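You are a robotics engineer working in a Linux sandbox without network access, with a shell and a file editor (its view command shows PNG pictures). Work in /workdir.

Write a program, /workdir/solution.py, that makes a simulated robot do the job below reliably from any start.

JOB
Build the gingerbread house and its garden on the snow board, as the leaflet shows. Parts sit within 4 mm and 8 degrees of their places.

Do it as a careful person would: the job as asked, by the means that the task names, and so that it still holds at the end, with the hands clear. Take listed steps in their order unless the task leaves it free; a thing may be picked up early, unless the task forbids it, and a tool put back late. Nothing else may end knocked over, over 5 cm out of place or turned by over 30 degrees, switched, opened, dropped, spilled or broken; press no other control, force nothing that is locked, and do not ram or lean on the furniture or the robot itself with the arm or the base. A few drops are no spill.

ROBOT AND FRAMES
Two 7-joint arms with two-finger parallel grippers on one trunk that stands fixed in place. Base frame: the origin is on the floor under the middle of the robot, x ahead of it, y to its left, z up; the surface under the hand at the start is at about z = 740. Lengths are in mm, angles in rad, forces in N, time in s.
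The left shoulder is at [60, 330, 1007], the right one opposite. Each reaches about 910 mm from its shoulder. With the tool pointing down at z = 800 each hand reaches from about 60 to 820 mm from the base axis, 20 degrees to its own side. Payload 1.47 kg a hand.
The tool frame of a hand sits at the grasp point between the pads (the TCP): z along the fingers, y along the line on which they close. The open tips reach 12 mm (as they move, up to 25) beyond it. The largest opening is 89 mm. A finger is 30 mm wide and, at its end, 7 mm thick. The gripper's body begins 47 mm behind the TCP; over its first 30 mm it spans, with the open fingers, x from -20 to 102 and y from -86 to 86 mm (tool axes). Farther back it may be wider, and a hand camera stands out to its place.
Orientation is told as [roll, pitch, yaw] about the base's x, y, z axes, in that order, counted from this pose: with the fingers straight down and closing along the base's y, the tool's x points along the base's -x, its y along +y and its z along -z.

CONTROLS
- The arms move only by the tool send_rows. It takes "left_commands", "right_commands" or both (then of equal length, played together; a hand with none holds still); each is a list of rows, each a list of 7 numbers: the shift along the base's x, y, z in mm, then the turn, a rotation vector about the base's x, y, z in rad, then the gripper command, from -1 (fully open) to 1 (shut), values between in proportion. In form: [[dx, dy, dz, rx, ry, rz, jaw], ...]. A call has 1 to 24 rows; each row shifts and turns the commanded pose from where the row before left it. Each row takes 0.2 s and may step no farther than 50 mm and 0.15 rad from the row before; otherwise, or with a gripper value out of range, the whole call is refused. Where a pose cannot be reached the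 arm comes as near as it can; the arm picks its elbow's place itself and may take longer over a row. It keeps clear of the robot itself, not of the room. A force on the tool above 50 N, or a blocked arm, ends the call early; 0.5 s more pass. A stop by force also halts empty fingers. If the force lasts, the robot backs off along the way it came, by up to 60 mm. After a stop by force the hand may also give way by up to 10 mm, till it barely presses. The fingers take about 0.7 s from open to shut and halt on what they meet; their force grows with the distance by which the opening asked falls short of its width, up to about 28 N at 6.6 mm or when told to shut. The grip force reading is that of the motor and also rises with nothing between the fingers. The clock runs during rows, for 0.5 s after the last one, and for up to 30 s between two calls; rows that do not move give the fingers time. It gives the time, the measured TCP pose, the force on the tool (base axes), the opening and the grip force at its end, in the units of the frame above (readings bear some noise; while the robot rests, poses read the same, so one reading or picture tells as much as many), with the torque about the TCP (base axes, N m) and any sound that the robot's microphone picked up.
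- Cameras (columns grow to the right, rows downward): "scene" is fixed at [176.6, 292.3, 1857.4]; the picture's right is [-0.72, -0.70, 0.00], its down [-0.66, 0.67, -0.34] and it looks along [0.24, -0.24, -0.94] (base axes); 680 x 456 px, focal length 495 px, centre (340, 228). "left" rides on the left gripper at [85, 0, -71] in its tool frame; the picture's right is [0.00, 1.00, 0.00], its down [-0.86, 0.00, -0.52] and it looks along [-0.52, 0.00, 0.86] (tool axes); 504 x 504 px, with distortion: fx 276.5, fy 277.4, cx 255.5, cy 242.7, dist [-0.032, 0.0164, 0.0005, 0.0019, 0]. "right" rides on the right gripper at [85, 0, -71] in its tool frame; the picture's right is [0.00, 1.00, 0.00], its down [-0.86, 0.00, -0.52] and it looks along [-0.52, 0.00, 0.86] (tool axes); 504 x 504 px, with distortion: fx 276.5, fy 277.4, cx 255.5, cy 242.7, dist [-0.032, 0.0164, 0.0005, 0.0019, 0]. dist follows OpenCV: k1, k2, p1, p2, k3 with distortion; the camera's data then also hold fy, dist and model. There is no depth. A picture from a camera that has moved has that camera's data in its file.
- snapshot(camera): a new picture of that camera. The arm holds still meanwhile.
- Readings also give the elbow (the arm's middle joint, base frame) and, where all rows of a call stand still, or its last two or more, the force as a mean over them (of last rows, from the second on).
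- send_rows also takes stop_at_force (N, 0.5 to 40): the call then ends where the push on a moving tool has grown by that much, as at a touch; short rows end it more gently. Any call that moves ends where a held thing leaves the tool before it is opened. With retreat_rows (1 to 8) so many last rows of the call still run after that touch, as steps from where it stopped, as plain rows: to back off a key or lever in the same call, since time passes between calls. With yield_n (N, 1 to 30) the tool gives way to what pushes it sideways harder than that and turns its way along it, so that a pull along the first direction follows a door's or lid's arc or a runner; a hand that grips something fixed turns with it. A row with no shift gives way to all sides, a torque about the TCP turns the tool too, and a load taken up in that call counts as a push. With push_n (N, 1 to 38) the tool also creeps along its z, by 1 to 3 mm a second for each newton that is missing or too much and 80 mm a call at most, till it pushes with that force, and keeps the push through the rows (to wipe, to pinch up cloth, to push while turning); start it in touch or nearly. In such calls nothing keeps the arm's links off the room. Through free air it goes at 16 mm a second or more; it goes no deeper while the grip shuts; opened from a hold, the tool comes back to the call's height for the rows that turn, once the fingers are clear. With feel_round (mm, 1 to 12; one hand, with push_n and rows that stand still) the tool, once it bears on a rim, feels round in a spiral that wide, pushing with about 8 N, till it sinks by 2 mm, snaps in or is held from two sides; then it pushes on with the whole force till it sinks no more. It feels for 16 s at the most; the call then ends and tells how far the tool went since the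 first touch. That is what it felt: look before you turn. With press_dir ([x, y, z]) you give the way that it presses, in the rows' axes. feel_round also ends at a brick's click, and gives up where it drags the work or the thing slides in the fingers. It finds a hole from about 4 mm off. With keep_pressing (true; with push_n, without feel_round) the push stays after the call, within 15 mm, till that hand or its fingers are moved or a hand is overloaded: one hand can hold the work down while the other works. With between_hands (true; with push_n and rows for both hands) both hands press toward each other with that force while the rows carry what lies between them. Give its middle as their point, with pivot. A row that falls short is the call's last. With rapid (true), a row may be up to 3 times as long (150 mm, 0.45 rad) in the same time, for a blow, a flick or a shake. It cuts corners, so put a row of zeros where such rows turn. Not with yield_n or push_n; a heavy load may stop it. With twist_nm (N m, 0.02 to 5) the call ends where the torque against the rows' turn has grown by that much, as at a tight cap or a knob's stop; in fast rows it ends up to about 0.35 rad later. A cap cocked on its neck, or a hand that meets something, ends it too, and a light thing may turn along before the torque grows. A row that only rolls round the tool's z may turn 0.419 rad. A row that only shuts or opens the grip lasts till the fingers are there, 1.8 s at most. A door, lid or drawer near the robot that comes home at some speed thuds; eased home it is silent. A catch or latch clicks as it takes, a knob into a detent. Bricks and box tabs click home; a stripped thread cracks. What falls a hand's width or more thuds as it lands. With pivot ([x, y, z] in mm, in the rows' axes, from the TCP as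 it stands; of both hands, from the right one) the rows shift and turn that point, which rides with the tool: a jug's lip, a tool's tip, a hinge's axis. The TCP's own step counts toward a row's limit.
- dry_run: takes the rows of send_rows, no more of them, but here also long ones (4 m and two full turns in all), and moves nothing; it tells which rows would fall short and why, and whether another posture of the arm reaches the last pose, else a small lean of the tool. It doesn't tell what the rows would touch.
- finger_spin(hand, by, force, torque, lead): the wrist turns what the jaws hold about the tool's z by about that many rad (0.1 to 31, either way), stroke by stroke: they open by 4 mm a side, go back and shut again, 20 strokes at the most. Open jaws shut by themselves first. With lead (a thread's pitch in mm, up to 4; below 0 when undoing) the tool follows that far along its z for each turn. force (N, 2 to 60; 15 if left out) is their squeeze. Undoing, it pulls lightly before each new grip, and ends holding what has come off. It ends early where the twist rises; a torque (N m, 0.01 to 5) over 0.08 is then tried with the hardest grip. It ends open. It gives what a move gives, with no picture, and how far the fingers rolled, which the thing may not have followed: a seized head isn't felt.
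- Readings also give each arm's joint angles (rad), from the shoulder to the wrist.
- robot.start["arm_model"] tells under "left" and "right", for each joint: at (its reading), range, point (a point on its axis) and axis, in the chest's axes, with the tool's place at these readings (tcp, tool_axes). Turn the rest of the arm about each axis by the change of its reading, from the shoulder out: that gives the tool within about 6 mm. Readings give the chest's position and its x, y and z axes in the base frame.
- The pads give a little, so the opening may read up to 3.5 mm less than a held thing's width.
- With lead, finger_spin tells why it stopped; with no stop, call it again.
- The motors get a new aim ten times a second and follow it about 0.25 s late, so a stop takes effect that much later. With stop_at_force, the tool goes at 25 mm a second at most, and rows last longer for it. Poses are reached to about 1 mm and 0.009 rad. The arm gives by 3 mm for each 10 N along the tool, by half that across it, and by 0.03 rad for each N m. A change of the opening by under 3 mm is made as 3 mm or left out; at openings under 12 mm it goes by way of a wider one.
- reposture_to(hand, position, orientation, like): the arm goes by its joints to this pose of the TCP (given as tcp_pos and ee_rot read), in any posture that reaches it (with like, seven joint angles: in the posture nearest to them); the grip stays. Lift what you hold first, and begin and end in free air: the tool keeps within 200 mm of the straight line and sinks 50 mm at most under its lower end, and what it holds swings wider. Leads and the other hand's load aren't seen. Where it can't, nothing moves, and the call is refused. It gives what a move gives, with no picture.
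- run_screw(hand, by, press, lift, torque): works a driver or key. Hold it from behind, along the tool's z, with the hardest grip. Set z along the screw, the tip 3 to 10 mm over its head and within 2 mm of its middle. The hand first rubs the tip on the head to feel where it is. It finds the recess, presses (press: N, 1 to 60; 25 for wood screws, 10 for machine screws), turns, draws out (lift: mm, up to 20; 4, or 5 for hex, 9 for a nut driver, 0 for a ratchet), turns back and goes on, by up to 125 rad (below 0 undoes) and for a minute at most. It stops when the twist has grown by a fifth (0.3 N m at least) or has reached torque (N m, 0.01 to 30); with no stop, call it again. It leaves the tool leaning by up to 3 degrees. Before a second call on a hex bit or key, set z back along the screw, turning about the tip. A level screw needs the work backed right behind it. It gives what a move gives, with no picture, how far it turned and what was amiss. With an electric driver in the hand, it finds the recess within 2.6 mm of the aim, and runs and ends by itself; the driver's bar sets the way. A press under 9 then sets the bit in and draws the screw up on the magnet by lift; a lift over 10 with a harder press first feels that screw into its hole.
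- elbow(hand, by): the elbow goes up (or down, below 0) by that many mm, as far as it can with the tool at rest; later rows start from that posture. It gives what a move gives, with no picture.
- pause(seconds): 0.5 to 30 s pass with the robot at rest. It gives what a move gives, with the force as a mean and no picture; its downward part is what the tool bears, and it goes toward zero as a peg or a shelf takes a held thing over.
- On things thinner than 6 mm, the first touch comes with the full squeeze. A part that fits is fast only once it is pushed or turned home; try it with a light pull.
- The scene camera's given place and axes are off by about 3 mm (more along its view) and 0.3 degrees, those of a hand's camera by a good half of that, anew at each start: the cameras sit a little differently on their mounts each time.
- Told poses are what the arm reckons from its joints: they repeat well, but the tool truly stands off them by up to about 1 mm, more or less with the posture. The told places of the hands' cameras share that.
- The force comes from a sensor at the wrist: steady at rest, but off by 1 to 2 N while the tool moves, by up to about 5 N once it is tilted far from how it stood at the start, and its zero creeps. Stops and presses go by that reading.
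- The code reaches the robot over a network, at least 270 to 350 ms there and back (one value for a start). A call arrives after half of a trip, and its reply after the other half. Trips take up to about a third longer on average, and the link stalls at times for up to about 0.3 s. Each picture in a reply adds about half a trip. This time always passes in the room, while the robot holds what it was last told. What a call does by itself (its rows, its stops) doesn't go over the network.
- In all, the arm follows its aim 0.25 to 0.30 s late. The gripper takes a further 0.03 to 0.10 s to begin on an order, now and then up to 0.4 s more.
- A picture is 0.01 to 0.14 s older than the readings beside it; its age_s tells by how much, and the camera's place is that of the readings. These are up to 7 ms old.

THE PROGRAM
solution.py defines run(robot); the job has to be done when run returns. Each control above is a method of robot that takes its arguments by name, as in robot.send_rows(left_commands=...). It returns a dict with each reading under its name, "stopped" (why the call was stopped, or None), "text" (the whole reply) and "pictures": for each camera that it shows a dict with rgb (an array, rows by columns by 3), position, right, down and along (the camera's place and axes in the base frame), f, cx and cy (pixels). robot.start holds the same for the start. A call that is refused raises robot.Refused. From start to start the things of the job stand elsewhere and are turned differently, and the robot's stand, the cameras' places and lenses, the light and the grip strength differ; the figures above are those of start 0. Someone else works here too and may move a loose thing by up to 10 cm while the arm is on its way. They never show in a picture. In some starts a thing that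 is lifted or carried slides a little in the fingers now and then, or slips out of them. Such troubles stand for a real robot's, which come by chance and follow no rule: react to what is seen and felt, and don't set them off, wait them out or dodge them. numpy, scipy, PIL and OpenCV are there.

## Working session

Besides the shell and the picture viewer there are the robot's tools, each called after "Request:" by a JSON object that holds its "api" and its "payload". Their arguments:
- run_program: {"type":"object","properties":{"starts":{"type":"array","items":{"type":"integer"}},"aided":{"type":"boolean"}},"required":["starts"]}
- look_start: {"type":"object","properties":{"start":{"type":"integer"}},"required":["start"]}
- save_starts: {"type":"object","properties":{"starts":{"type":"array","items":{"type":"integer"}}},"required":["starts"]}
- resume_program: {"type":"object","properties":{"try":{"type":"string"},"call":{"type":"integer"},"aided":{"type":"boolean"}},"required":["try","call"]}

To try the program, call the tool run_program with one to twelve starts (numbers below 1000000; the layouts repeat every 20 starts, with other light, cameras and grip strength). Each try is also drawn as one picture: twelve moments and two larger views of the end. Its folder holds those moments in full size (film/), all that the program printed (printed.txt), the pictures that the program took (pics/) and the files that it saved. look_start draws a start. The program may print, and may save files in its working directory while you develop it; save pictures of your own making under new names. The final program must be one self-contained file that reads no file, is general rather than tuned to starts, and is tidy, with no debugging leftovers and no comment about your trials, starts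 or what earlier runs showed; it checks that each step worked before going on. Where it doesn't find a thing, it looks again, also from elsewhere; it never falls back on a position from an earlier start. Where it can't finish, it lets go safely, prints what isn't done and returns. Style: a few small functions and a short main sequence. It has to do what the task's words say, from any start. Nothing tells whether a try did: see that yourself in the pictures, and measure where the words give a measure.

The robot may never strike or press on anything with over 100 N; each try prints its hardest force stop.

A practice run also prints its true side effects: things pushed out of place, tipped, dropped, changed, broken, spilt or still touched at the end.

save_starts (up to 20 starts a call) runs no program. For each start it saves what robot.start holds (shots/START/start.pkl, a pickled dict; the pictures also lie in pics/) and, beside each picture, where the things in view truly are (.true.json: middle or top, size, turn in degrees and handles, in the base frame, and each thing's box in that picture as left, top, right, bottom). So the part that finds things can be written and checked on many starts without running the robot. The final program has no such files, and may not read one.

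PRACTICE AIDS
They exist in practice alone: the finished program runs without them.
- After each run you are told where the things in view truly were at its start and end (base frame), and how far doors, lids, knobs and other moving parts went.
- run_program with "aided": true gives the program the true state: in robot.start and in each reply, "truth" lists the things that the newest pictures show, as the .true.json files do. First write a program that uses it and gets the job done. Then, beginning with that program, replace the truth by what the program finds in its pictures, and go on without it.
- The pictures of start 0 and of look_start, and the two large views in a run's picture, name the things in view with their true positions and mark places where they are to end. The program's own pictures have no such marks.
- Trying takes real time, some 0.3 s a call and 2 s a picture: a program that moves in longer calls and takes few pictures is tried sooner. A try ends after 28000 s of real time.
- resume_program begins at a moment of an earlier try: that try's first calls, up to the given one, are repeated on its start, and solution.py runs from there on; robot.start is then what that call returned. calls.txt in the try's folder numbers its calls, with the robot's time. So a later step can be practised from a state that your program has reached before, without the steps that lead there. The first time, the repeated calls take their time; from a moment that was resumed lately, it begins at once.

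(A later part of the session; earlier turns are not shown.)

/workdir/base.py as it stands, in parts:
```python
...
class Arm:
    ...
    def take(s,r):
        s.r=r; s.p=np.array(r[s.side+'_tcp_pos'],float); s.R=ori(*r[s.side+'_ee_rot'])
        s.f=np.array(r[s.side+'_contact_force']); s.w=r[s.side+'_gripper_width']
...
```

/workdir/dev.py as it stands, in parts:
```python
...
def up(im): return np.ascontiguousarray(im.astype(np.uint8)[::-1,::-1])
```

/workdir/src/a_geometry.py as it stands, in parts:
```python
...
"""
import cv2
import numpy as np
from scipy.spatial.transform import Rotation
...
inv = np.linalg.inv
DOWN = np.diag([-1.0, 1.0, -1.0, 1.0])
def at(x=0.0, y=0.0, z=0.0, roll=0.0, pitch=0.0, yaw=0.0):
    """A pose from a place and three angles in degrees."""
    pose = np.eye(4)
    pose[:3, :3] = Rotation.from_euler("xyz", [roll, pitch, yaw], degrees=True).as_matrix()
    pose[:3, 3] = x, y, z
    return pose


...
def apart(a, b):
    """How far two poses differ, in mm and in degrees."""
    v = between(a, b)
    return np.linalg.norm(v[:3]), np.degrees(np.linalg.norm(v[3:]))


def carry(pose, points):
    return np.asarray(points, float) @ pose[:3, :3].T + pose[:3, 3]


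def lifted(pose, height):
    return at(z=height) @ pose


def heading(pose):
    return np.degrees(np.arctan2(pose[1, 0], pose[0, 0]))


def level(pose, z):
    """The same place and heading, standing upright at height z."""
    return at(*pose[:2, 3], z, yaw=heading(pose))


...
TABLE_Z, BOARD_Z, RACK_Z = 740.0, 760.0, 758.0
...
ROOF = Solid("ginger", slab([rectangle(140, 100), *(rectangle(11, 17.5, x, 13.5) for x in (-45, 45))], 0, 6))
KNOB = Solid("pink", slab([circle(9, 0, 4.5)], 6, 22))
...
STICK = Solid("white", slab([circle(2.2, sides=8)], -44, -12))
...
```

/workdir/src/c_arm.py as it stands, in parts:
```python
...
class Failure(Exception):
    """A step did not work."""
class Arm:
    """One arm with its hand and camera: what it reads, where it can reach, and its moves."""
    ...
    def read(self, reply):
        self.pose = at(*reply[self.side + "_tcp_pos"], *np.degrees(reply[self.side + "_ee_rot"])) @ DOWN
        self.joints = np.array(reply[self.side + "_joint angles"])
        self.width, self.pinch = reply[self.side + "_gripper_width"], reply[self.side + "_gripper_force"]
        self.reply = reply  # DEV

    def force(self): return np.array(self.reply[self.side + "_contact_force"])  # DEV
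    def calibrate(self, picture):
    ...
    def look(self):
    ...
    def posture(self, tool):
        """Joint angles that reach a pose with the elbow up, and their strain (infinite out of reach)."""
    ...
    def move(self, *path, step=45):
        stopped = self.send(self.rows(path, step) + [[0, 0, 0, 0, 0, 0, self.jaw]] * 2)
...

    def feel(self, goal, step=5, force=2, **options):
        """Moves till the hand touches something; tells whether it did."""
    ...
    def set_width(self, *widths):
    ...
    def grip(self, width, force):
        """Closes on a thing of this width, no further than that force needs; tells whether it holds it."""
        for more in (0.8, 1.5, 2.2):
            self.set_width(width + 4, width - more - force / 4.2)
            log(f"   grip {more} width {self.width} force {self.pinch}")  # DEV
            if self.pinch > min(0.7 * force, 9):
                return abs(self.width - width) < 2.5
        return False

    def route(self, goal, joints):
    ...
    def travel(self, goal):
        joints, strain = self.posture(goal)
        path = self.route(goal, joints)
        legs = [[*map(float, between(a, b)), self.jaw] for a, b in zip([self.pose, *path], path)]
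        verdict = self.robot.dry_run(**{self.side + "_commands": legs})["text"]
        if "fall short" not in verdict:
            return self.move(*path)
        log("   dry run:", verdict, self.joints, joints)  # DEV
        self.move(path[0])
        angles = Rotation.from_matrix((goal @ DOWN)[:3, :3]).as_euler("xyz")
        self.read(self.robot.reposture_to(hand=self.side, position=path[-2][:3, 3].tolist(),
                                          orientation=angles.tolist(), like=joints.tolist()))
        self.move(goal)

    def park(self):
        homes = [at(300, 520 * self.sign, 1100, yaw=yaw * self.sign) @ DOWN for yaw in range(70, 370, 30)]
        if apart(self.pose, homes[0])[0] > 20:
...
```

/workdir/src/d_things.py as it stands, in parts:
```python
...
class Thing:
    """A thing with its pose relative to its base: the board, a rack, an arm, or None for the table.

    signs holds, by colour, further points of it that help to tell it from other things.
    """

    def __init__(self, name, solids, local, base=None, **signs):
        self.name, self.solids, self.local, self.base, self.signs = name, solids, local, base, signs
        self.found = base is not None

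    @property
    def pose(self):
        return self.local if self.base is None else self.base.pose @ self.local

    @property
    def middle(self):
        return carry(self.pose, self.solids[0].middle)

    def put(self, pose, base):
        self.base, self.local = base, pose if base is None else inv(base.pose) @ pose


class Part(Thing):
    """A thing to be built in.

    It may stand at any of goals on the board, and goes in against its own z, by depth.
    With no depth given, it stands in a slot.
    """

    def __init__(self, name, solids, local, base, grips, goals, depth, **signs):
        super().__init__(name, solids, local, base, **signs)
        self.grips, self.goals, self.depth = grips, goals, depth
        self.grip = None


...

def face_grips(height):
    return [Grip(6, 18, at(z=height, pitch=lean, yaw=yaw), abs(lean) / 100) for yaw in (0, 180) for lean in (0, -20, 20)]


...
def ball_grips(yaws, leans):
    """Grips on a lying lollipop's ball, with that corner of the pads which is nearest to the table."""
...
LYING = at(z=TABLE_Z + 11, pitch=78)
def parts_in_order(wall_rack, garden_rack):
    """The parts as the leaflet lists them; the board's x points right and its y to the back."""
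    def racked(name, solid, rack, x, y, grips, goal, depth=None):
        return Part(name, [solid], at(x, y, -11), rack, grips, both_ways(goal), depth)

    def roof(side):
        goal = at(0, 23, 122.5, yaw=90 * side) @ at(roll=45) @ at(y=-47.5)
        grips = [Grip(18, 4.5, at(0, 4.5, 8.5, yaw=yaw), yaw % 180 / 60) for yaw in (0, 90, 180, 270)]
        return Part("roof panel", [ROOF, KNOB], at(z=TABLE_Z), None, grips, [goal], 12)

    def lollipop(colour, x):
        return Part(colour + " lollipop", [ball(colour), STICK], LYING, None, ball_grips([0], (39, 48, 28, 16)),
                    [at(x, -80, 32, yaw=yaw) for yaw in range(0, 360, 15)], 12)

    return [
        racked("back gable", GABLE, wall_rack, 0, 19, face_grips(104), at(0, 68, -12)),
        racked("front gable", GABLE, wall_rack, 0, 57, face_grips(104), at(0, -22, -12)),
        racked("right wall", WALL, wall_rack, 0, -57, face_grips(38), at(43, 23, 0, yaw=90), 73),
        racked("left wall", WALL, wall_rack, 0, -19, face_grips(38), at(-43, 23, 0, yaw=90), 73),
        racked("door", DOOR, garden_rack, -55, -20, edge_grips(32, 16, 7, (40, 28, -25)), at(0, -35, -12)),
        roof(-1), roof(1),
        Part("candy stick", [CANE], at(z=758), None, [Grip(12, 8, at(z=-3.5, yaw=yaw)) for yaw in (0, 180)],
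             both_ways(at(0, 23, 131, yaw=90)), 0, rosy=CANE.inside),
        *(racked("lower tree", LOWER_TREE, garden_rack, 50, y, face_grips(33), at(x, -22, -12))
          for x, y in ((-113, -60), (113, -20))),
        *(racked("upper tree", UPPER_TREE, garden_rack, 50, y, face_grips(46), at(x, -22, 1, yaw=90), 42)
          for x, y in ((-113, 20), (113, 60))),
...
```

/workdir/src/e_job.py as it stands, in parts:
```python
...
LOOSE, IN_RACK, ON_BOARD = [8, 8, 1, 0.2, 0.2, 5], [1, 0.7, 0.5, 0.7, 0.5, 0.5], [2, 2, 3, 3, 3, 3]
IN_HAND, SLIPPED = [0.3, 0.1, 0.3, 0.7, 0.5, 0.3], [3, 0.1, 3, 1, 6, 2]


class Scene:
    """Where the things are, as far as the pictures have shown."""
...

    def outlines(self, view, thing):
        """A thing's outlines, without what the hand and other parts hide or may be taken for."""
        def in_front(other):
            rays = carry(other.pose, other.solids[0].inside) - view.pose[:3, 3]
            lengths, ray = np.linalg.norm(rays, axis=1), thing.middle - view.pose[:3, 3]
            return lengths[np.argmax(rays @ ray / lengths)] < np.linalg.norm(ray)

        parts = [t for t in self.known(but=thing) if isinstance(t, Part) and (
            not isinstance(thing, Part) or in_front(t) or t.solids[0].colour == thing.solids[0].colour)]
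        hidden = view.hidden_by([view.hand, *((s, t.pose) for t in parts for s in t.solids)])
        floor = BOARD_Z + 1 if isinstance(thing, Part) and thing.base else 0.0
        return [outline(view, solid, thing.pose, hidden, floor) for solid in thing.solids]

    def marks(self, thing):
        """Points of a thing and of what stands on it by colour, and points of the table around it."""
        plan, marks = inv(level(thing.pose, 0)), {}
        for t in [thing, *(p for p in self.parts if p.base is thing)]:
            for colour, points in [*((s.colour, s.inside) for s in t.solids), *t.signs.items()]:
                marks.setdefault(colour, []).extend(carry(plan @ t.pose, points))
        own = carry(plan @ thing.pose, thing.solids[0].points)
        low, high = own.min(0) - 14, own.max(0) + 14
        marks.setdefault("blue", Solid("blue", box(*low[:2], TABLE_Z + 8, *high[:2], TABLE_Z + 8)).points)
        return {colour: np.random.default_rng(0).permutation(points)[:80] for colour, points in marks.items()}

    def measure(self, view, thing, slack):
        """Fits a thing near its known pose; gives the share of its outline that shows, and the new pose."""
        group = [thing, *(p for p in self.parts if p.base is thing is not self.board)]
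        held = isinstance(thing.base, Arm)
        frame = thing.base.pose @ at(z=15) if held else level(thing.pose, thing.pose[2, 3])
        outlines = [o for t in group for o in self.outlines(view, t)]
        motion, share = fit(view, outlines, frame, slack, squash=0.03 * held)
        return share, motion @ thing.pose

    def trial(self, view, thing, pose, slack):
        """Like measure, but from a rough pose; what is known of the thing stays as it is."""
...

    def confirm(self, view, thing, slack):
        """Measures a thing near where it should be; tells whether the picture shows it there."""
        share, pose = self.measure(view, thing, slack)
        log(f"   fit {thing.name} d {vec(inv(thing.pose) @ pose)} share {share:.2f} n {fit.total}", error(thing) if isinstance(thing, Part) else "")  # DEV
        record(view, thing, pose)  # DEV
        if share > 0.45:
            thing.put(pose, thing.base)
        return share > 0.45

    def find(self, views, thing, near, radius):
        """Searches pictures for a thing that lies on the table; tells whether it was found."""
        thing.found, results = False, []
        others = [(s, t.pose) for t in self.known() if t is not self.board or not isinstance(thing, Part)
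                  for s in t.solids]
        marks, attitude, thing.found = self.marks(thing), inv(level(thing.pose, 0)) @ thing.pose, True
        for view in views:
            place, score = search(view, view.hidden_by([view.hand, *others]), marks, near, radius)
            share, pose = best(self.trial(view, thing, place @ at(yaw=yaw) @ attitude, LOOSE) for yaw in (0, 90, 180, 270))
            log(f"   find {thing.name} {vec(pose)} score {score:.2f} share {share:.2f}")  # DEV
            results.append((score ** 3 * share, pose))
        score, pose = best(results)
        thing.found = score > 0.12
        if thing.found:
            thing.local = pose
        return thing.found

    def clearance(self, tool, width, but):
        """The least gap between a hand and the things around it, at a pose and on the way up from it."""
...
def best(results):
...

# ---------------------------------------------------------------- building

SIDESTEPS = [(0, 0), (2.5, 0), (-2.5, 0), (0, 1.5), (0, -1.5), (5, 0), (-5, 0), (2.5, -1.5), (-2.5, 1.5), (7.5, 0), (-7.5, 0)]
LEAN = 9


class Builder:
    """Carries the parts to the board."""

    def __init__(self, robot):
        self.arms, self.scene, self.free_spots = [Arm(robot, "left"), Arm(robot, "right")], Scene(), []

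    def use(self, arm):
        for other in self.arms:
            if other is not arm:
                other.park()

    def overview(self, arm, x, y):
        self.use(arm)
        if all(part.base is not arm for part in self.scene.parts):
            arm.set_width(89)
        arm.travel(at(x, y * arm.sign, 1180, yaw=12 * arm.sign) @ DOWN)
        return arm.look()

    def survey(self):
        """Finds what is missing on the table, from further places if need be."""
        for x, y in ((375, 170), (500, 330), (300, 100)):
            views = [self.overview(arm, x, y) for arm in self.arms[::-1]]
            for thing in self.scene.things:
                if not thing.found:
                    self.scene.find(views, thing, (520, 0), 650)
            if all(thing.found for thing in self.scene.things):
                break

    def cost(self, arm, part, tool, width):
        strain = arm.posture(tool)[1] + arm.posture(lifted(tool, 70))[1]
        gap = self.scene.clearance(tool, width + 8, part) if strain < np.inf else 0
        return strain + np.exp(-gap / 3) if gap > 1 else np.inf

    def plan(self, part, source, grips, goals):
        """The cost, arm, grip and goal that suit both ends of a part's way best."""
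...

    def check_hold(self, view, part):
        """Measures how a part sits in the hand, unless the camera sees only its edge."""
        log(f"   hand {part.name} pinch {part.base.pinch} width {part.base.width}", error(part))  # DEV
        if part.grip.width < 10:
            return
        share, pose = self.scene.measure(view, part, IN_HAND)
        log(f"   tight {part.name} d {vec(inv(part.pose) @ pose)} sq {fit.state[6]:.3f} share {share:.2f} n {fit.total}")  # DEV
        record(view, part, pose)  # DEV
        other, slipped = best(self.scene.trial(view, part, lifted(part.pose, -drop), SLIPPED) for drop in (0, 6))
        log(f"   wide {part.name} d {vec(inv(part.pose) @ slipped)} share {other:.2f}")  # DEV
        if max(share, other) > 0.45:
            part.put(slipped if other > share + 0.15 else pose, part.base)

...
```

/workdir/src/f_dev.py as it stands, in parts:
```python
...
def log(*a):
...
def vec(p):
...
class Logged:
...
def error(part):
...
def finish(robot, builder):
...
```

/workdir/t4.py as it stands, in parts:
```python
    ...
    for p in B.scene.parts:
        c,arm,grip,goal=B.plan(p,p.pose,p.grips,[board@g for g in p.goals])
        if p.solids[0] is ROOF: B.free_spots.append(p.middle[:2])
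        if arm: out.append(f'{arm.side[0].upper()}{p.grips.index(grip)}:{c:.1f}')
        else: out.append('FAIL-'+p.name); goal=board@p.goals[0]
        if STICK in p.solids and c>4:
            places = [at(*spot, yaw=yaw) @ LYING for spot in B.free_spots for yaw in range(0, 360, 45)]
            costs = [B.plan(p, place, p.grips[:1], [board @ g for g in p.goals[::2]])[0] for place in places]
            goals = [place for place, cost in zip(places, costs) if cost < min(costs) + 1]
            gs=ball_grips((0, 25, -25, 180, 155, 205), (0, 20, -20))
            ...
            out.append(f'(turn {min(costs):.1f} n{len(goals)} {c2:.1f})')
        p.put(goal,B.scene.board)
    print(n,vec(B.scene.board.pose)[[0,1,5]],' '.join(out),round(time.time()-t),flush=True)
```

```bash
cd /workdir && python3 - <<'E'
def sub(f,a,b,n=1):
    s=open(f).read(); assert s.count(a)>=1,(f,a); open(f,'w').write(s.replace(a,b) if n==0 else s.replace(a,b,n))
f='src/c_arm.py'
sub(f,'''            if self.pinch > min(0.7 * force, 9):
                return abs(self.width - width) < 2.5
        return False
''','''            if self.pinch > 0.7 * force:
                break
        return self.pinch > 0.4 * force and abs(self.width - width) < 2.5
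''')
sub(f,'''        self.read(self.robot.reposture_to(hand=self.side, position=path[-2][:3, 3].tolist(),
                                          orientation=angles.tolist(), like=joints.tolist()))
''','''        try:
            self.read(self.robot.reposture_to(hand=self.side, position=path[-2][:3, 3].tolist(),
                                              orientation=angles.tolist(), like=joints.tolist()))
        except self.robot.Refused as refusal:
            raise Failure(f"the {self.side} arm finds no way there") from refusal
''')
sub(f,'''    def force(self): return''','''    @property
    def holds(self):
        return self.pinch > 1.2

    def force(self): return''')
f='src/d_things.py'
sub(f,'''        self.found = base is not None
''','''        self.found = base is not None
        self.points = np.vstack([solid.points for solid in solids])
''')
sub(f,'''    It may stand at any of goals on the board, and goes in against its own z, by depth.
    With no depth given, it stands in a slot.
''','''    It may stand at any of goals on the board.  Unless that is in a slot or hole of the board,
    it goes in against its own z, by depth.
''')
sub(f,'''def face_grips(''','''class Seat:
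    """A part's goal on a base, and the way into it.  Offsets count from the rim, where the part's tip enters.

    A plate goes into a slot with one corner ahead, a little inside of the slot's end on that side.
    """

    def __init__(self, part, base, goal):
        points = carry(goal, part.points)
        bottom = points[:, 2].min()
        self.base, self.goal, self.in_hole = base, goal, base is not None and bottom < -5
        self.depth, self.side, self.lean, end = part.depth, 0, at(), goal
        if self.in_hole:
            foot = points[points[:, 2] < bottom + 3]
            (x, y, _), half = (foot.min(0) + foot.max(0)) / 2, np.ptp(foot[:, 0]) / 2
            self.depth, self.side = -bottom, 0 if half < 5 else 1 if x > -1 else -1
            self.lean = at(x=-3.5 * self.side, pitch=self.side * np.degrees(3 / half))
            end = at(x + self.side * half, y, bottom)
        self.tip, self.rim = inv(goal) @ end, end @ at(z=self.depth)

    def world(self, pose):
        return pose if self.base is None else self.base.pose @ pose

    def pose(self, x=0.0, y=0.0, z=0.0):
        return self.world(self.rim @ at(x, y, z) @ self.lean @ inv(self.tip))

    def offset(self, pose):
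        return (inv(self.world(self.rim)) @ pose @ self.tip)[:3, 3] - self.lean[:3, 3]

    def shifted(self, pose, *shift):
        rim = self.world(self.rim)
        return rim @ at(*shift) @ inv(rim) @ pose


def face_grips(''')
sub(f,'grips, goal, depth=None):','grips, goal, depth=0):')
sub(f,'grips, [goal], 12)','grips, [goal], 12, pink=KNOB.inside)')
sub(f,'range(0, 360, 15)], 12)','range(0, 360, 15)], 0, white=STICK.inside)')
sub(f,'wall_rack, 0, 19, face','wall_rack, 0, 57 , face'); sub(f,'wall_rack, 0, 57, face','wall_rack, 0, 19, face'); sub(f,'57 , face','57, face')
sub(f,'wall_rack, 0, -57, face','wall_rack, 0, -19 , face'); sub(f,'wall_rack, 0, -19, face','wall_rack, 0, -57, face'); sub(f,'-19 , face','-19, face')
f='src/e_job.py'
s=open(f).read()
head=s[:s.index('# ---------------------------------------------------------------- building')]
open(f,'w').write(head+'''# ---------------------------------------------------------------- building

def next_aim(misses, play):
    """The likeliest offset of an opening that lets a part in within play, given where it was not."""
    spots = np.mgrid[-8:8.1:0.5, -6:6.1:0.5].reshape(2, -1).T
    chance = (1 + (spots ** 2).sum(1) / 9) ** -3

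    def hits(aim):
        return np.exp(-(((spots - aim) / play) ** 4).sum(-1))

    for miss in misses:
        chance *= 1 - 0.9 * hits(miss)
    return spots[np.argmax(hits(spots[:, None]) @ chance)]


class Builder:
    """Carries the parts to the board."""

    def __init__(self, robot):
        self.arms, self.scene, self.free_spots = [Arm(robot, "left"), Arm(robot, "right")], Scene(), []

    def use(self, arm):
        for other in self.arms:
            if other is not arm:
                other.park()

    def overview(self, arm, x, y):
        self.use(arm)
        if all(part.base is not arm for part in self.scene.parts):
            arm.set_width(89)
        arm.travel(at(x, y * arm.sign, 1180, yaw=12 * arm.sign) @ DOWN)
        return arm.look()

    def survey(self):
        """Finds what is missing on the table, from further places if need be."""
        for x, y in ((375, 170), (500, 330), (300, 100)):
            views = [self.overview(arm, x, y) for arm in self.arms[::-1]]
            for thing in self.scene.things:
                if not thing.found:
                    self.scene.find(views, thing, (520, 0), 650)
            if all(thing.found for thing in self.scene.things):
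                break

    def cost(self, arm, part, grip, *poses):
        """How awkward it is to have a part in this grip at these poses, and to come there from above."""
        tools = [pose @ grip.tool for pose in poses]
        strain = arm.posture(tools[0])[1] + arm.posture(lifted(tools[-1], HOVER))[1]
        gap = min(self.scene.clearance(tool, grip.width + 8, part) for tool in tools) if strain < np.inf else 0
        return strain + np.exp(-gap / 3) if gap > 1 else np.inf

    def plan(self, part, source, grips, seats):
        """The cost, arm, grip and seat that suit both ends of a part's way best."""
        options = [(np.inf, None, None, None)]
        for arm in self.arms:
            for grip in grips:
                taking = self.cost(arm, part, grip, source) + grip.drawback
                if taking < min(option[0] for option in options):
                    options += [(taking + self.cost(arm, part, grip, seat.world(seat.goal), seat.pose()), arm, grip, seat)
                                for seat in seats]
        return min(options, key=lambda option: option[0])

    def locate(self, arm, thing):
        """Measures a loose thing from where the hand is, searching for it if need be; gives the view if it stayed."""
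        expected, view = thing.pose, arm.look()
        if self.scene.confirm(view, thing, LOOSE) or self.scene.find([view], thing, thing.middle[:2], 130):
            return view if max(apart(expected, thing.pose)) < 15 else None
        self.survey()
        if not thing.found:
            raise Failure(f"the {thing.name} is not to be seen")

    def approach(self, part, grips, seats):
        """Brings a hand over a part, till the part is seen where the hand expects it."""
        for _ in range(4):
            cost, arm, grip, seat = self.plan(part, part.pose, grips, seats)
            if arm is None:
                raise Failure("no grip reaches both its place and its goal")
            log(f"  plan {part.name}: {arm.side} cost {cost:.2f} grip {vec(grip.tool @ DOWN)} goal {vec(seat.goal)}")  # DEV
            self.use(arm)
            arm.set_width(grip.width + 14)
            arm.travel(lifted(part.pose @ grip.tool, HOVER))
            view = self.locate(arm, part.base or part)
            if view:
                if part.base:
                    self.scene.confirm(view, part, IN_RACK)
                return arm, grip, seat
        raise Failure("it does not stay in place")

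    def pick(self, arm, part, grip):
        tool = part.pose @ grip.tool
        arm.move(lifted(tool, 45))
        if arm.feel(tool, force=3):
            raise Failure("the fingers met something on the way down")
        arm.move(tool)
        if not arm.grip(grip.width, grip.force):
            raise Failure("the fingers missed it")
        if part.solids[0] is ROOF:
            self.free_spots.append(part.middle[:2])
        part.base, part.local, part.grip = arm, inv(grip.tool), grip
        arm.move(lifted(arm.pose, 16), step=4)

    def press(self, arm, part, pose, **options):
        """Moves a held part toward a pose, till it bears with a force that its grip can take."""
        options = {"step": part.grip.force / 9, "force": 1 + part.grip.force / 4.5} | options
        arm.feel(pose @ inv(part.local), **options)
        if not arm.holds:
            raise Failure("it slipped out of the fingers")

    def touch(self, arm, part, pose):
        self.press(arm, part, pose, step=0.8, force=2, yield_n=1.2)

    def back_off(self, arm, part, seat, height):
        arm.move(seat.shifted(arm.pose, 0, 0, height - seat.offset(part.pose)[2]), step=5)

    def hover(self, arm, part, seat):
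        """Carries a part over its seat, and measures the seat's base there."""
        for _ in range(3):
            arm.travel(lifted(seat.pose() @ inv(part.local), HOVER))
            view = self.locate(arm, seat.base)
            log(f"   hand {part.name} pinch {arm.pinch} width {arm.width}", error(part))  # DEV
            if view:
                self.scene.check_hold(view, part)
                return arm.move(lifted(seat.pose() @ inv(part.local), 35))
        raise Failure(f"the {seat.base.name} does not stay in place")

    def gauge(self, arm, part, seat):
        """Sets a part down beside its hole, to learn how far it reaches out of the fingers."""
        self.press(arm, part, seat.pose(0, -8, 12), step=4)
        self.touch(arm, part, seat.pose(0, -8, -8))
        view = arm.look()
        self.scene.confirm(view, seat.base, CLOSE)
        log(f"   gauge {seat.offset(part.pose).round(1)} F {arm.force()}", error(part))  # DEV
        part.put(lifted(part.pose, -seat.offset(part.pose)[2]), arm)
        if part.grip.width > 10:
            foot = at(*(part.pose @ seat.tip)[:3, 3], yaw=heading(arm.pose))
            self.scene.confirm(view, part, STANDING, foot)

    def find_hole(self, arm, part, seat):
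        """Dips a part's tip where the hole is likeliest, till it sinks in."""
        misses = []
        for _ in range(7):
            aim = next_aim(misses, (4, 0.8) if seat.side else (1.3, 1.3))
            arm.move(lifted(arm.pose, 4), seat.pose(*aim, 3) @ inv(part.local), step=4)
            self.touch(arm, part, seat.pose(*aim, -5))
            x, y, z = seat.offset(part.pose)
            log(f"   dip {aim} at {seat.offset(part.pose).round(1)} F {arm.force()}")  # DEV
            if z < -2.5:
                return True
            misses.append((x, y))
        return False

    def right_up(self, arm, part, seat):
        """Slides a plate's corner to the end of the slot, and turns the plate upright about it."""
        self.press(arm, part, seat.shifted(part.pose, 7.5 * seat.side, 0, 0.4), step=0.6, force=2.5)
        log(f"   slide {seat.offset(part.pose).round(1)} F {arm.force()}")  # DEV
        edge = at(*carry(part.pose @ seat.tip, [0, 0, 4]), yaw=heading(seat.base.pose))
        self.press(arm, part, edge @ at(z=-4) @ inv(seat.tip), step=1.2, yield_n=1.2)
        log(f"   upright {vec(inv(seat.world(seat.goal)) @ part.pose)} F {arm.force()}")  # DEV

    def push_home(self, arm, part, seat):
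        """Pushes a part down, giving way to what guides it; tells whether it came to its goal."""
        short = seat.offset(part.pose)[2] + seat.depth
        for _ in range(3):
            self.press(arm, part, seat.shifted(part.pose, 0, 0, -short - 4), yield_n=1.2)
            before, short = short, (inv(seat.world(seat.goal)) @ part.pose)[2, 3]
            log(f"   push {vec(inv(seat.world(seat.goal)) @ part.pose)} F {arm.force()}")  # DEV
            if short < 1.5 or before - short < 1:
                break
        return short < max(5, 0.3 * seat.depth)

    def slot_in(self, arm, part, seat):
        for _ in range(4):
            self.gauge(arm, part, seat)
            if self.find_hole(arm, part, seat):
                if seat.side:
                    self.right_up(arm, part, seat)
                if self.push_home(arm, part, seat):
                    return
            self.back_off(arm, part, seat, 14)
        raise Failure("it does not go in")

    def lower_in(self, arm, part, seat):
        """Lowers a part onto those that guide it, and tries beside that if it stands on a rim."""
        misses = []
        self.press(arm, part, seat.pose(0, 0, 12), step=4)
        for _ in range(9):
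            view = arm.look()
            self.scene.confirm(view, seat.base, CLOSE)
            self.scene.check_hold(view, part)
            aim = next_aim(misses, (2, 2))
            self.press(arm, part, seat.pose(*aim, 8), step=2)
            self.touch(arm, part, seat.pose(*aim, -1))
            log(f"   touch {aim} at {seat.offset(part.pose).round(1)} F {arm.force()}", error(part))  # DEV
            if self.push_home(arm, part, seat):
                return
            misses.append(aim)
            self.back_off(arm, part, seat, 12)
        raise Failure("it does not go in")

    def lay_down(self, arm, part, seat):
        tool = seat.goal @ inv(part.local)
        arm.travel(lifted(tool, 40))
        arm.feel(lifted(tool, 12))
        arm.feel(lifted(tool, -3), step=0.8)

    def release(self, arm, part, base):
        part.put(part.pose, base)
        arm.set_width(arm.width + 9)
        arm.move(arm.pose @ at(z=-30) if part.solids[0] is ROOF else lifted(arm.pose, 30), step=10)
        arm.move(lifted(arm.pose, 40))

    def set_down(self, arm, part, seat):
        if seat.base is None:
            self.lay_down(arm, part, seat)
        else:
            self.hover(arm, part, seat)
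            (self.slot_in if seat.in_hole else self.lower_in)(arm, part, seat)
        self.release(arm, part, seat.base)

    def transfer(self, part, grips, seats):
        """Takes a part to one of the seats, or else back to where it was."""
        arm, grip, seat = self.approach(part, grips, seats)
        source = Seat(part, part.base, part.local)
        try:
            self.pick(arm, part, grip)
            self.set_down(arm, part, seat)
        except Failure as trouble:
            log("   FAIL transfer", trouble, arm.pinch, arm.width)  # DEV
            grip.drawback += 0.5
            if part.base is arm and arm.holds:
                self.set_down(arm, part, source)
            raise
        return arm, seat

    def turn_round(self, part, seats):
        """Lays a lollipop anew where a roof panel lay, so that a leaning hand can take it."""
        places = [at(*spot, yaw=yaw) @ LYING for spot in self.free_spots for yaw in range(0, 360, 45)]
        costs = [self.plan(part, place, part.grips[:1], seats[::2])[0] for place in places]
        seats = [Seat(part, None, place) for place, cost in zip(places, costs) if cost < min(costs) + 1]
        self.transfer(part, ball_grips((0, 25, -25, 180, 155, 205), (0, 20, -20)), seats)

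    def build(self, part):
        board = self.scene.board
        seats = [Seat(part, board, goal) for goal in part.goals]
        if not (part.base or part).found:
            self.survey()
        if not (part.base or part).found:
            raise Failure("it is not to be seen")
        if STICK in part.solids and self.plan(part, part.pose, part.grips, seats)[0] > 4:
            self.turn_round(part, seats)
        arm, seat = self.transfer(part, part.grips, seats)
        view = arm.look()
        part.local = seat.goal
        self.scene.confirm(view, board, LOOSE)
        self.scene.confirm(view, part, ON_BOARD)

    def let_go(self):
        """Sets down what a hand still holds, right where it is, and takes the hands up."""
        for arm in self.arms:
            with suppress(Failure):
                for part in self.scene.parts:
                    if part.base is arm:
                        part.base, part.local, part.found = None, part.lying, False
                        if arm.holds:
                            arm.feel(lifted(arm.pose, TABLE_Z - arm.pose[2, 3]), step=3)
            with suppress(Failure):
                if arm.pose[2, 3] < 1000:
                    arm.set_width(arm.width + 9)
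                    arm.feel(lifted(arm.pose, 70), force=10)


def run(robot):
    robot = Logged(robot)  # DEV
    builder = Builder(robot)
    builder.survey()
    roofs = [p for p in builder.scene.parts if p.solids[0] is ROOF]
    if (roofs[0].middle[1] > roofs[1].middle[1]) != (builder.scene.board.pose[1, 0] < 0):
        roofs[0].goals, roofs[1].goals = roofs[1].goals, roofs[0].goals
    for part in builder.scene.parts:
        for _ in range(2):
            log(f"== {part.name}")  # DEV
            try:
                builder.build(part)
                break
            except Failure as trouble:
                print(f"The {part.name} is not built in: {trouble}")
                log("   FAIL", trouble, error(part))  # DEV
                builder.let_go()
    for arm in builder.arms:
        arm.park()
    finish(robot, builder)  # DEV
''')
sub(f,'''IN_HAND, SLIPPED = [0.3, 0.1, 0.3, 0.7, 0.5, 0.3], [3, 0.1, 3, 1, 6, 2]
''','''CLOSE, IN_HAND, STANDING = [2, 2, 0.7, 0.2, 0.2, 0.7], [3, 0.1, 3, 1, 6, 2], [3, 0.5, 0.2, 0.7, 5, 0.4]
HOVER = 70
''')
sub(f,'''        for t in [thing, *(p for p in self.parts if p.base is thing)]:
            for colour, points in [*((s.colour, s.inside) for s in t.solids), *t.signs.items()]:
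''','''        for t in self.group(thing):
            for colour, points in [(t.solids[0].colour, t.solids[0].inside), *t.signs.items()]:
''')
sub(f,'''    def outlines(self''','''    def group(self, thing):
        """A thing, and if it is a rack, what stands in it."""
        return [thing, *(p for p in self.parts if p.base is thing is not self.board)]

    def outlines(self''')
sub(f,'''    def measure(self, view, thing, slack):''','''    def measure(self, view, thing, slack, frame=None):''')
sub(f,'''        group = [thing, *(p for p in self.parts if p.base is thing is not self.board)]
        held = isinstance(thing.base, Arm)
        frame = thing.base.pose @ at(z=15) if held else level(thing.pose, thing.pose[2, 3])
        outlines = [o for t in group for o in self.outlines(view, t)]
''','''        held = isinstance(thing.base, Arm)
        if frame is None:
            frame = thing.base.pose @ at(z=15) if held else level(thing.pose, thing.pose[2, 3])
        outlines = [o for t in self.group(thing) for o in self.outlines(view, t)]
''')
sub(f,'''    def confirm(self, view, thing, slack):
        """Measures a thing near where it should be; tells whether the picture shows it there."""
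        share, pose = self.measure(view, thing, slack)
''','''    def confirm(self, view, thing, slack, frame=None):
        """Measures a thing near where it should be; tells whether the picture shows it there."""
        share, pose = self.measure(view, thing, slack, frame)
''')
sub(f,'''    def find(self''','''    def check_hold(self, view, part):
        """Measures how a roof panel hangs in the hand; the other parts are guided by touch."""
        if part.solids[0] is ROOF:
            share, pose = best(self.trial(view, part, lifted(part.pose, -drop), IN_HAND) for drop in (0, 6))
            log(f"   hold {part.name} d {vec(inv(part.pose) @ pose)} share {share:.2f}")  # DEV
            if share > 0.45:
                part.put(pose, part.base)

    def find(self''')
f='src/d_things.py'
sub(f,'''        self.grip = None
''','''        self.grip, self.lying = None, local if base is None else at(z=TABLE_Z + 3, roll=90)
''')
sub('src/a_geometry.py','import cv2\n','from contextlib import suppress\n\nimport cv2\n')
sub('t4.py',"B.plan(p,p.pose,p.grips,[board@g for g in p.goals])","B.plan(p,p.pose,p.grips,seats)")
sub('t4.py',"        c,arm,grip,goal=","        seats=[Seat(p,B.scene.board,g) for g in p.goals]\n        c,arm,grip,goal=")
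sub('t4.py',"goal=board@p.goals[0]","goal=seats[0]")
sub('t4.py',"[board @ g for g in p.goals[::2]]","seats[::2]")
sub('t4.py',"goals = [place for","goals = [Seat(p,None,place) for")
sub('t4.py',"p.put(goal,B.scene.board)","p.put(board@goal.goal,B.scene.board)")
E
python3 make.py && (python3 t4.py 0 1 2 3 4 5 6 7 8 9 > tmp/p1.txt & python3 t4.py 10 11 12 13 14 15 16 17 18 19 > tmp/p2.txt; wait; cat tmp/p1.txt tmp/p2.txt)
```

```text
1115 lines
0 [415.  99. -92.] L0:0.1 L0:0.1 L0:0.3 L0:0.3 R2:1.4 L2:0.6 L0:0.5 L1:0.3 L5:0.7 R0:0.3 L1:0.9 R0:0.5 R2:1.1 R2:0.8 FAIL-red lollipop (turn 0.9 n12 0.4) R0:1.2 33
1 [426. -66. -84.] L3:0.2 L3:0.2 L3:0.4 L3:0.4 R2:1.7 L0:0.7 R2:0.4 R1:0.3 R3:0.2 R3:0.2 R3:0.5 R3:0.4 R2:0.8 R2:1.2 R0:1.1 FAIL-yellow lollipop (turn 0.9 n11 0.8) 23
2 [407.  52. -92.] L0:0.1 L0:0.1 L0:0.4 L0:0.4 R2:1.4 L0:1.4 R2:0.7 L0:0.3 R0:0.5 R0:0.2 R0:0.6 R0:0.4 R2:0.9 R2:0.8 L0:1.3 FAIL-yellow lollipop (turn 0.9 n10 0.4) 34
3 [506. -10. -83.] L0:0.1 L0:0.1 L0:0.3 L0:0.3 R2:1.6 L0:0.4 R2:0.3 L0:0.3 R3:0.2 R3:0.1 R3:0.5 R3:0.4 R2:0.7 R2:0.9 L0:1.2 R0:0.8 15
4 [467.  92. -84.] L0:0.1 L0:0.1 L0:0.3 L0:0.3 L5:1.4 R2:0.5 L0:0.4 L0:0.3 L5:0.6 R0:0.2 R0:0.8 R0:0.4 R2:0.9 R2:0.8 L0:1.0 L0:1.4 21
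5 [483.  38. -90.] L3:0.1 L3:0.1 L3:0.3 L3:0.3 R2:1.4 L0:0.6 R2:0.6 L1:0.3 R3:0.3 R3:0.2 R3:0.5 R3:0.4 R2:0.8 R2:0.8 L0:1.9 R1:1.2 22
6 [510. -63.  82.] L3:0.2 L3:0.1 L3:0.3 L3:0.4 R2:1.0 R2:0.4 L0:0.4 L1:0.4 R3:0.1 R3:0.2 R3:0.3 R3:0.4 R2:0.4 R2:0.7 R0:1.5 R0:0.4 12
7 [431.   6. -89.] L3:0.1 L3:0.1 L3:0.3 L3:0.3 R2:1.4 R2:1.0 L0:0.7 L1:0.3 R0:0.4 R0:0.2 R0:0.5 R0:0.4 R2:0.8 R2:0.9 L0:1.5 R0:0.9 20
8 [449. 100.  98.] L0:0.1 L0:0.1 L0:0.3 L0:0.3 L5:1.1 L0:0.6 R2:0.5 L1:0.3 R3:0.1 L5:0.8 R3:0.4 R3:0.9 R2:0.5 L5:0.8 R0:0.9 R1:1.2 15
9 [525.  -2. -73.] L3:0.1 L3:0.1 L3:0.3 L3:0.3 R0:1.2 R2:0.3 L0:0.4 L1:0.3 R3:0.2 R3:0.1 R3:0.4 R3:0.3 R2:0.8 R0:1.4 FAIL-red lollipop (turn 0.7 n9 0.1) FAIL-yellow lollipop (turn 0.9 n14 0.3) 31
10 [453.   2. -84.] L3:0.1 L3:0.1 L3:0.3 L3:0.3 R2:1.5 R2:0.5 L2:0.8 L0:0.3 R0:0.3 R0:0.2 R0:0.5 R0:0.4 R2:0.8 R2:0.9 L0:4.0 FAIL-yellow lollipop (turn 0.9 n10 0.4) 26
11 [377.  68. 179.] L0:0.2 L0:0.1 L0:0.4 L0:0.3 L0:1.7 L2:0.3 L2:0.7 L0:0.6 R0:0.2 R0:0.4 R0:0.5 R0:0.6 L5:1.1 R2:1.3 L0:1.4 R0:1.6 19
12 [424.  61. -93.] L0:0.1 L0:0.1 L0:0.3 L0:0.3 R2:1.4 R2:1.0 L0:0.7 L0:0.3 R0:0.5 R0:0.2 R0:0.6 R0:0.4 R2:0.9 R2:0.8 R0:2.0 L0:1.5 19
13 [471.   8. -88.] L3:0.1 L3:0.1 L3:0.3 L3:0.3 R2:1.4 R2:0.6 L0:0.6 L0:0.3 R3:0.3 R3:0.2 R3:0.5 R3:0.4 R2:0.8 R2:0.8 L0:1.1 R0:1.4 21
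14 [516.  88. -87.] L0:0.1 L0:0.1 L0:0.3 L0:0.3 R2:1.4 R2:0.4 L0:0.3 L1:0.3 L5:0.6 R0:0.2 R0:0.8 R0:0.4 R2:0.9 R2:0.7 FAIL-red lollipop (turn 0.7 n13 0.2) L0:1.7 20
15 [479.  57. -93.] L3:0.1 L3:0.1 L3:0.3 L3:0.3 R2:1.4 L2:0.6 R2:0.6 L1:0.3 R0:0.5 R0:0.2 R0:0.6 R0:0.4 R2:0.8 R2:0.8 FAIL-red lollipop (turn 0.8 n10 0.5) R0:1.3 28
16 [385.  15. -94.] L3:0.1 L3:0.2 L3:0.4 L3:0.3 R2:1.4 L0:0.7 R2:0.7 L1:0.4 R3:0.3 R3:0.3 R3:0.5 R3:0.4 R2:0.8 R2:0.9 R0:1.6 L1:3.0 14
17 [464.  63.  95.] L3:0.2 L0:0.1 L0:0.3 L0:0.3 L5:1.2 R0:0.7 L0:0.4 L1:0.3 R3:0.1 R3:0.5 R3:0.4 R3:0.6 R2:0.5 L0:1.2 FAIL-red lollipop (turn 0.3 n9 inf) L0:0.9 18
18 [555.  96. -99.] L0:0.1 L0:0.1 L0:0.3 L0:0.2 L0:1.3 R2:0.4 L0:0.2 L1:0.3 L5:0.6 R0:0.2 R2:1.6 R0:0.4 L0:1.0 R5:1.0 FAIL-red lollipop (turn 0.8 n13 0.3) L1:1.6 19
19 [396.  40. -80.] L0:0.1 L0:0.1 L0:0.4 L0:0.3 R2:1.5 L0:1.1 R2:0.9 L0:0.3 R0:0.4 R0:0.2 R0:0.6 R0:0.4 R2:0.9 R2:0.9 R0:2.2 R0:1.1 22
```

```bash
cd /workdir && ls && wc -l src/*.py solution.py
```

```text
base.py
dev.py
ev.py
geo.py
kin.py
lg.sh
m1.py
m2.py
m3.py
m4.py
make.py
pics
runs
rv.py
sheet.py
shots
solution.py
src
st.py
st2.py
st3.py
st4.py
st5.py
st6.py
start0
survey.py
t1.py
t10.py
t2.py
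t3.py
t4.py
t5.py
t6.py
t7.py
t8.py
t9.py
tmp
   167 src/a_geometry.py
   192 src/b_vision.py
   163 src/c_arm.py
   134 src/d_things.py
   408 src/e_job.py
    51 src/f_dev.py
  1115 solution.py
  2230 total
```

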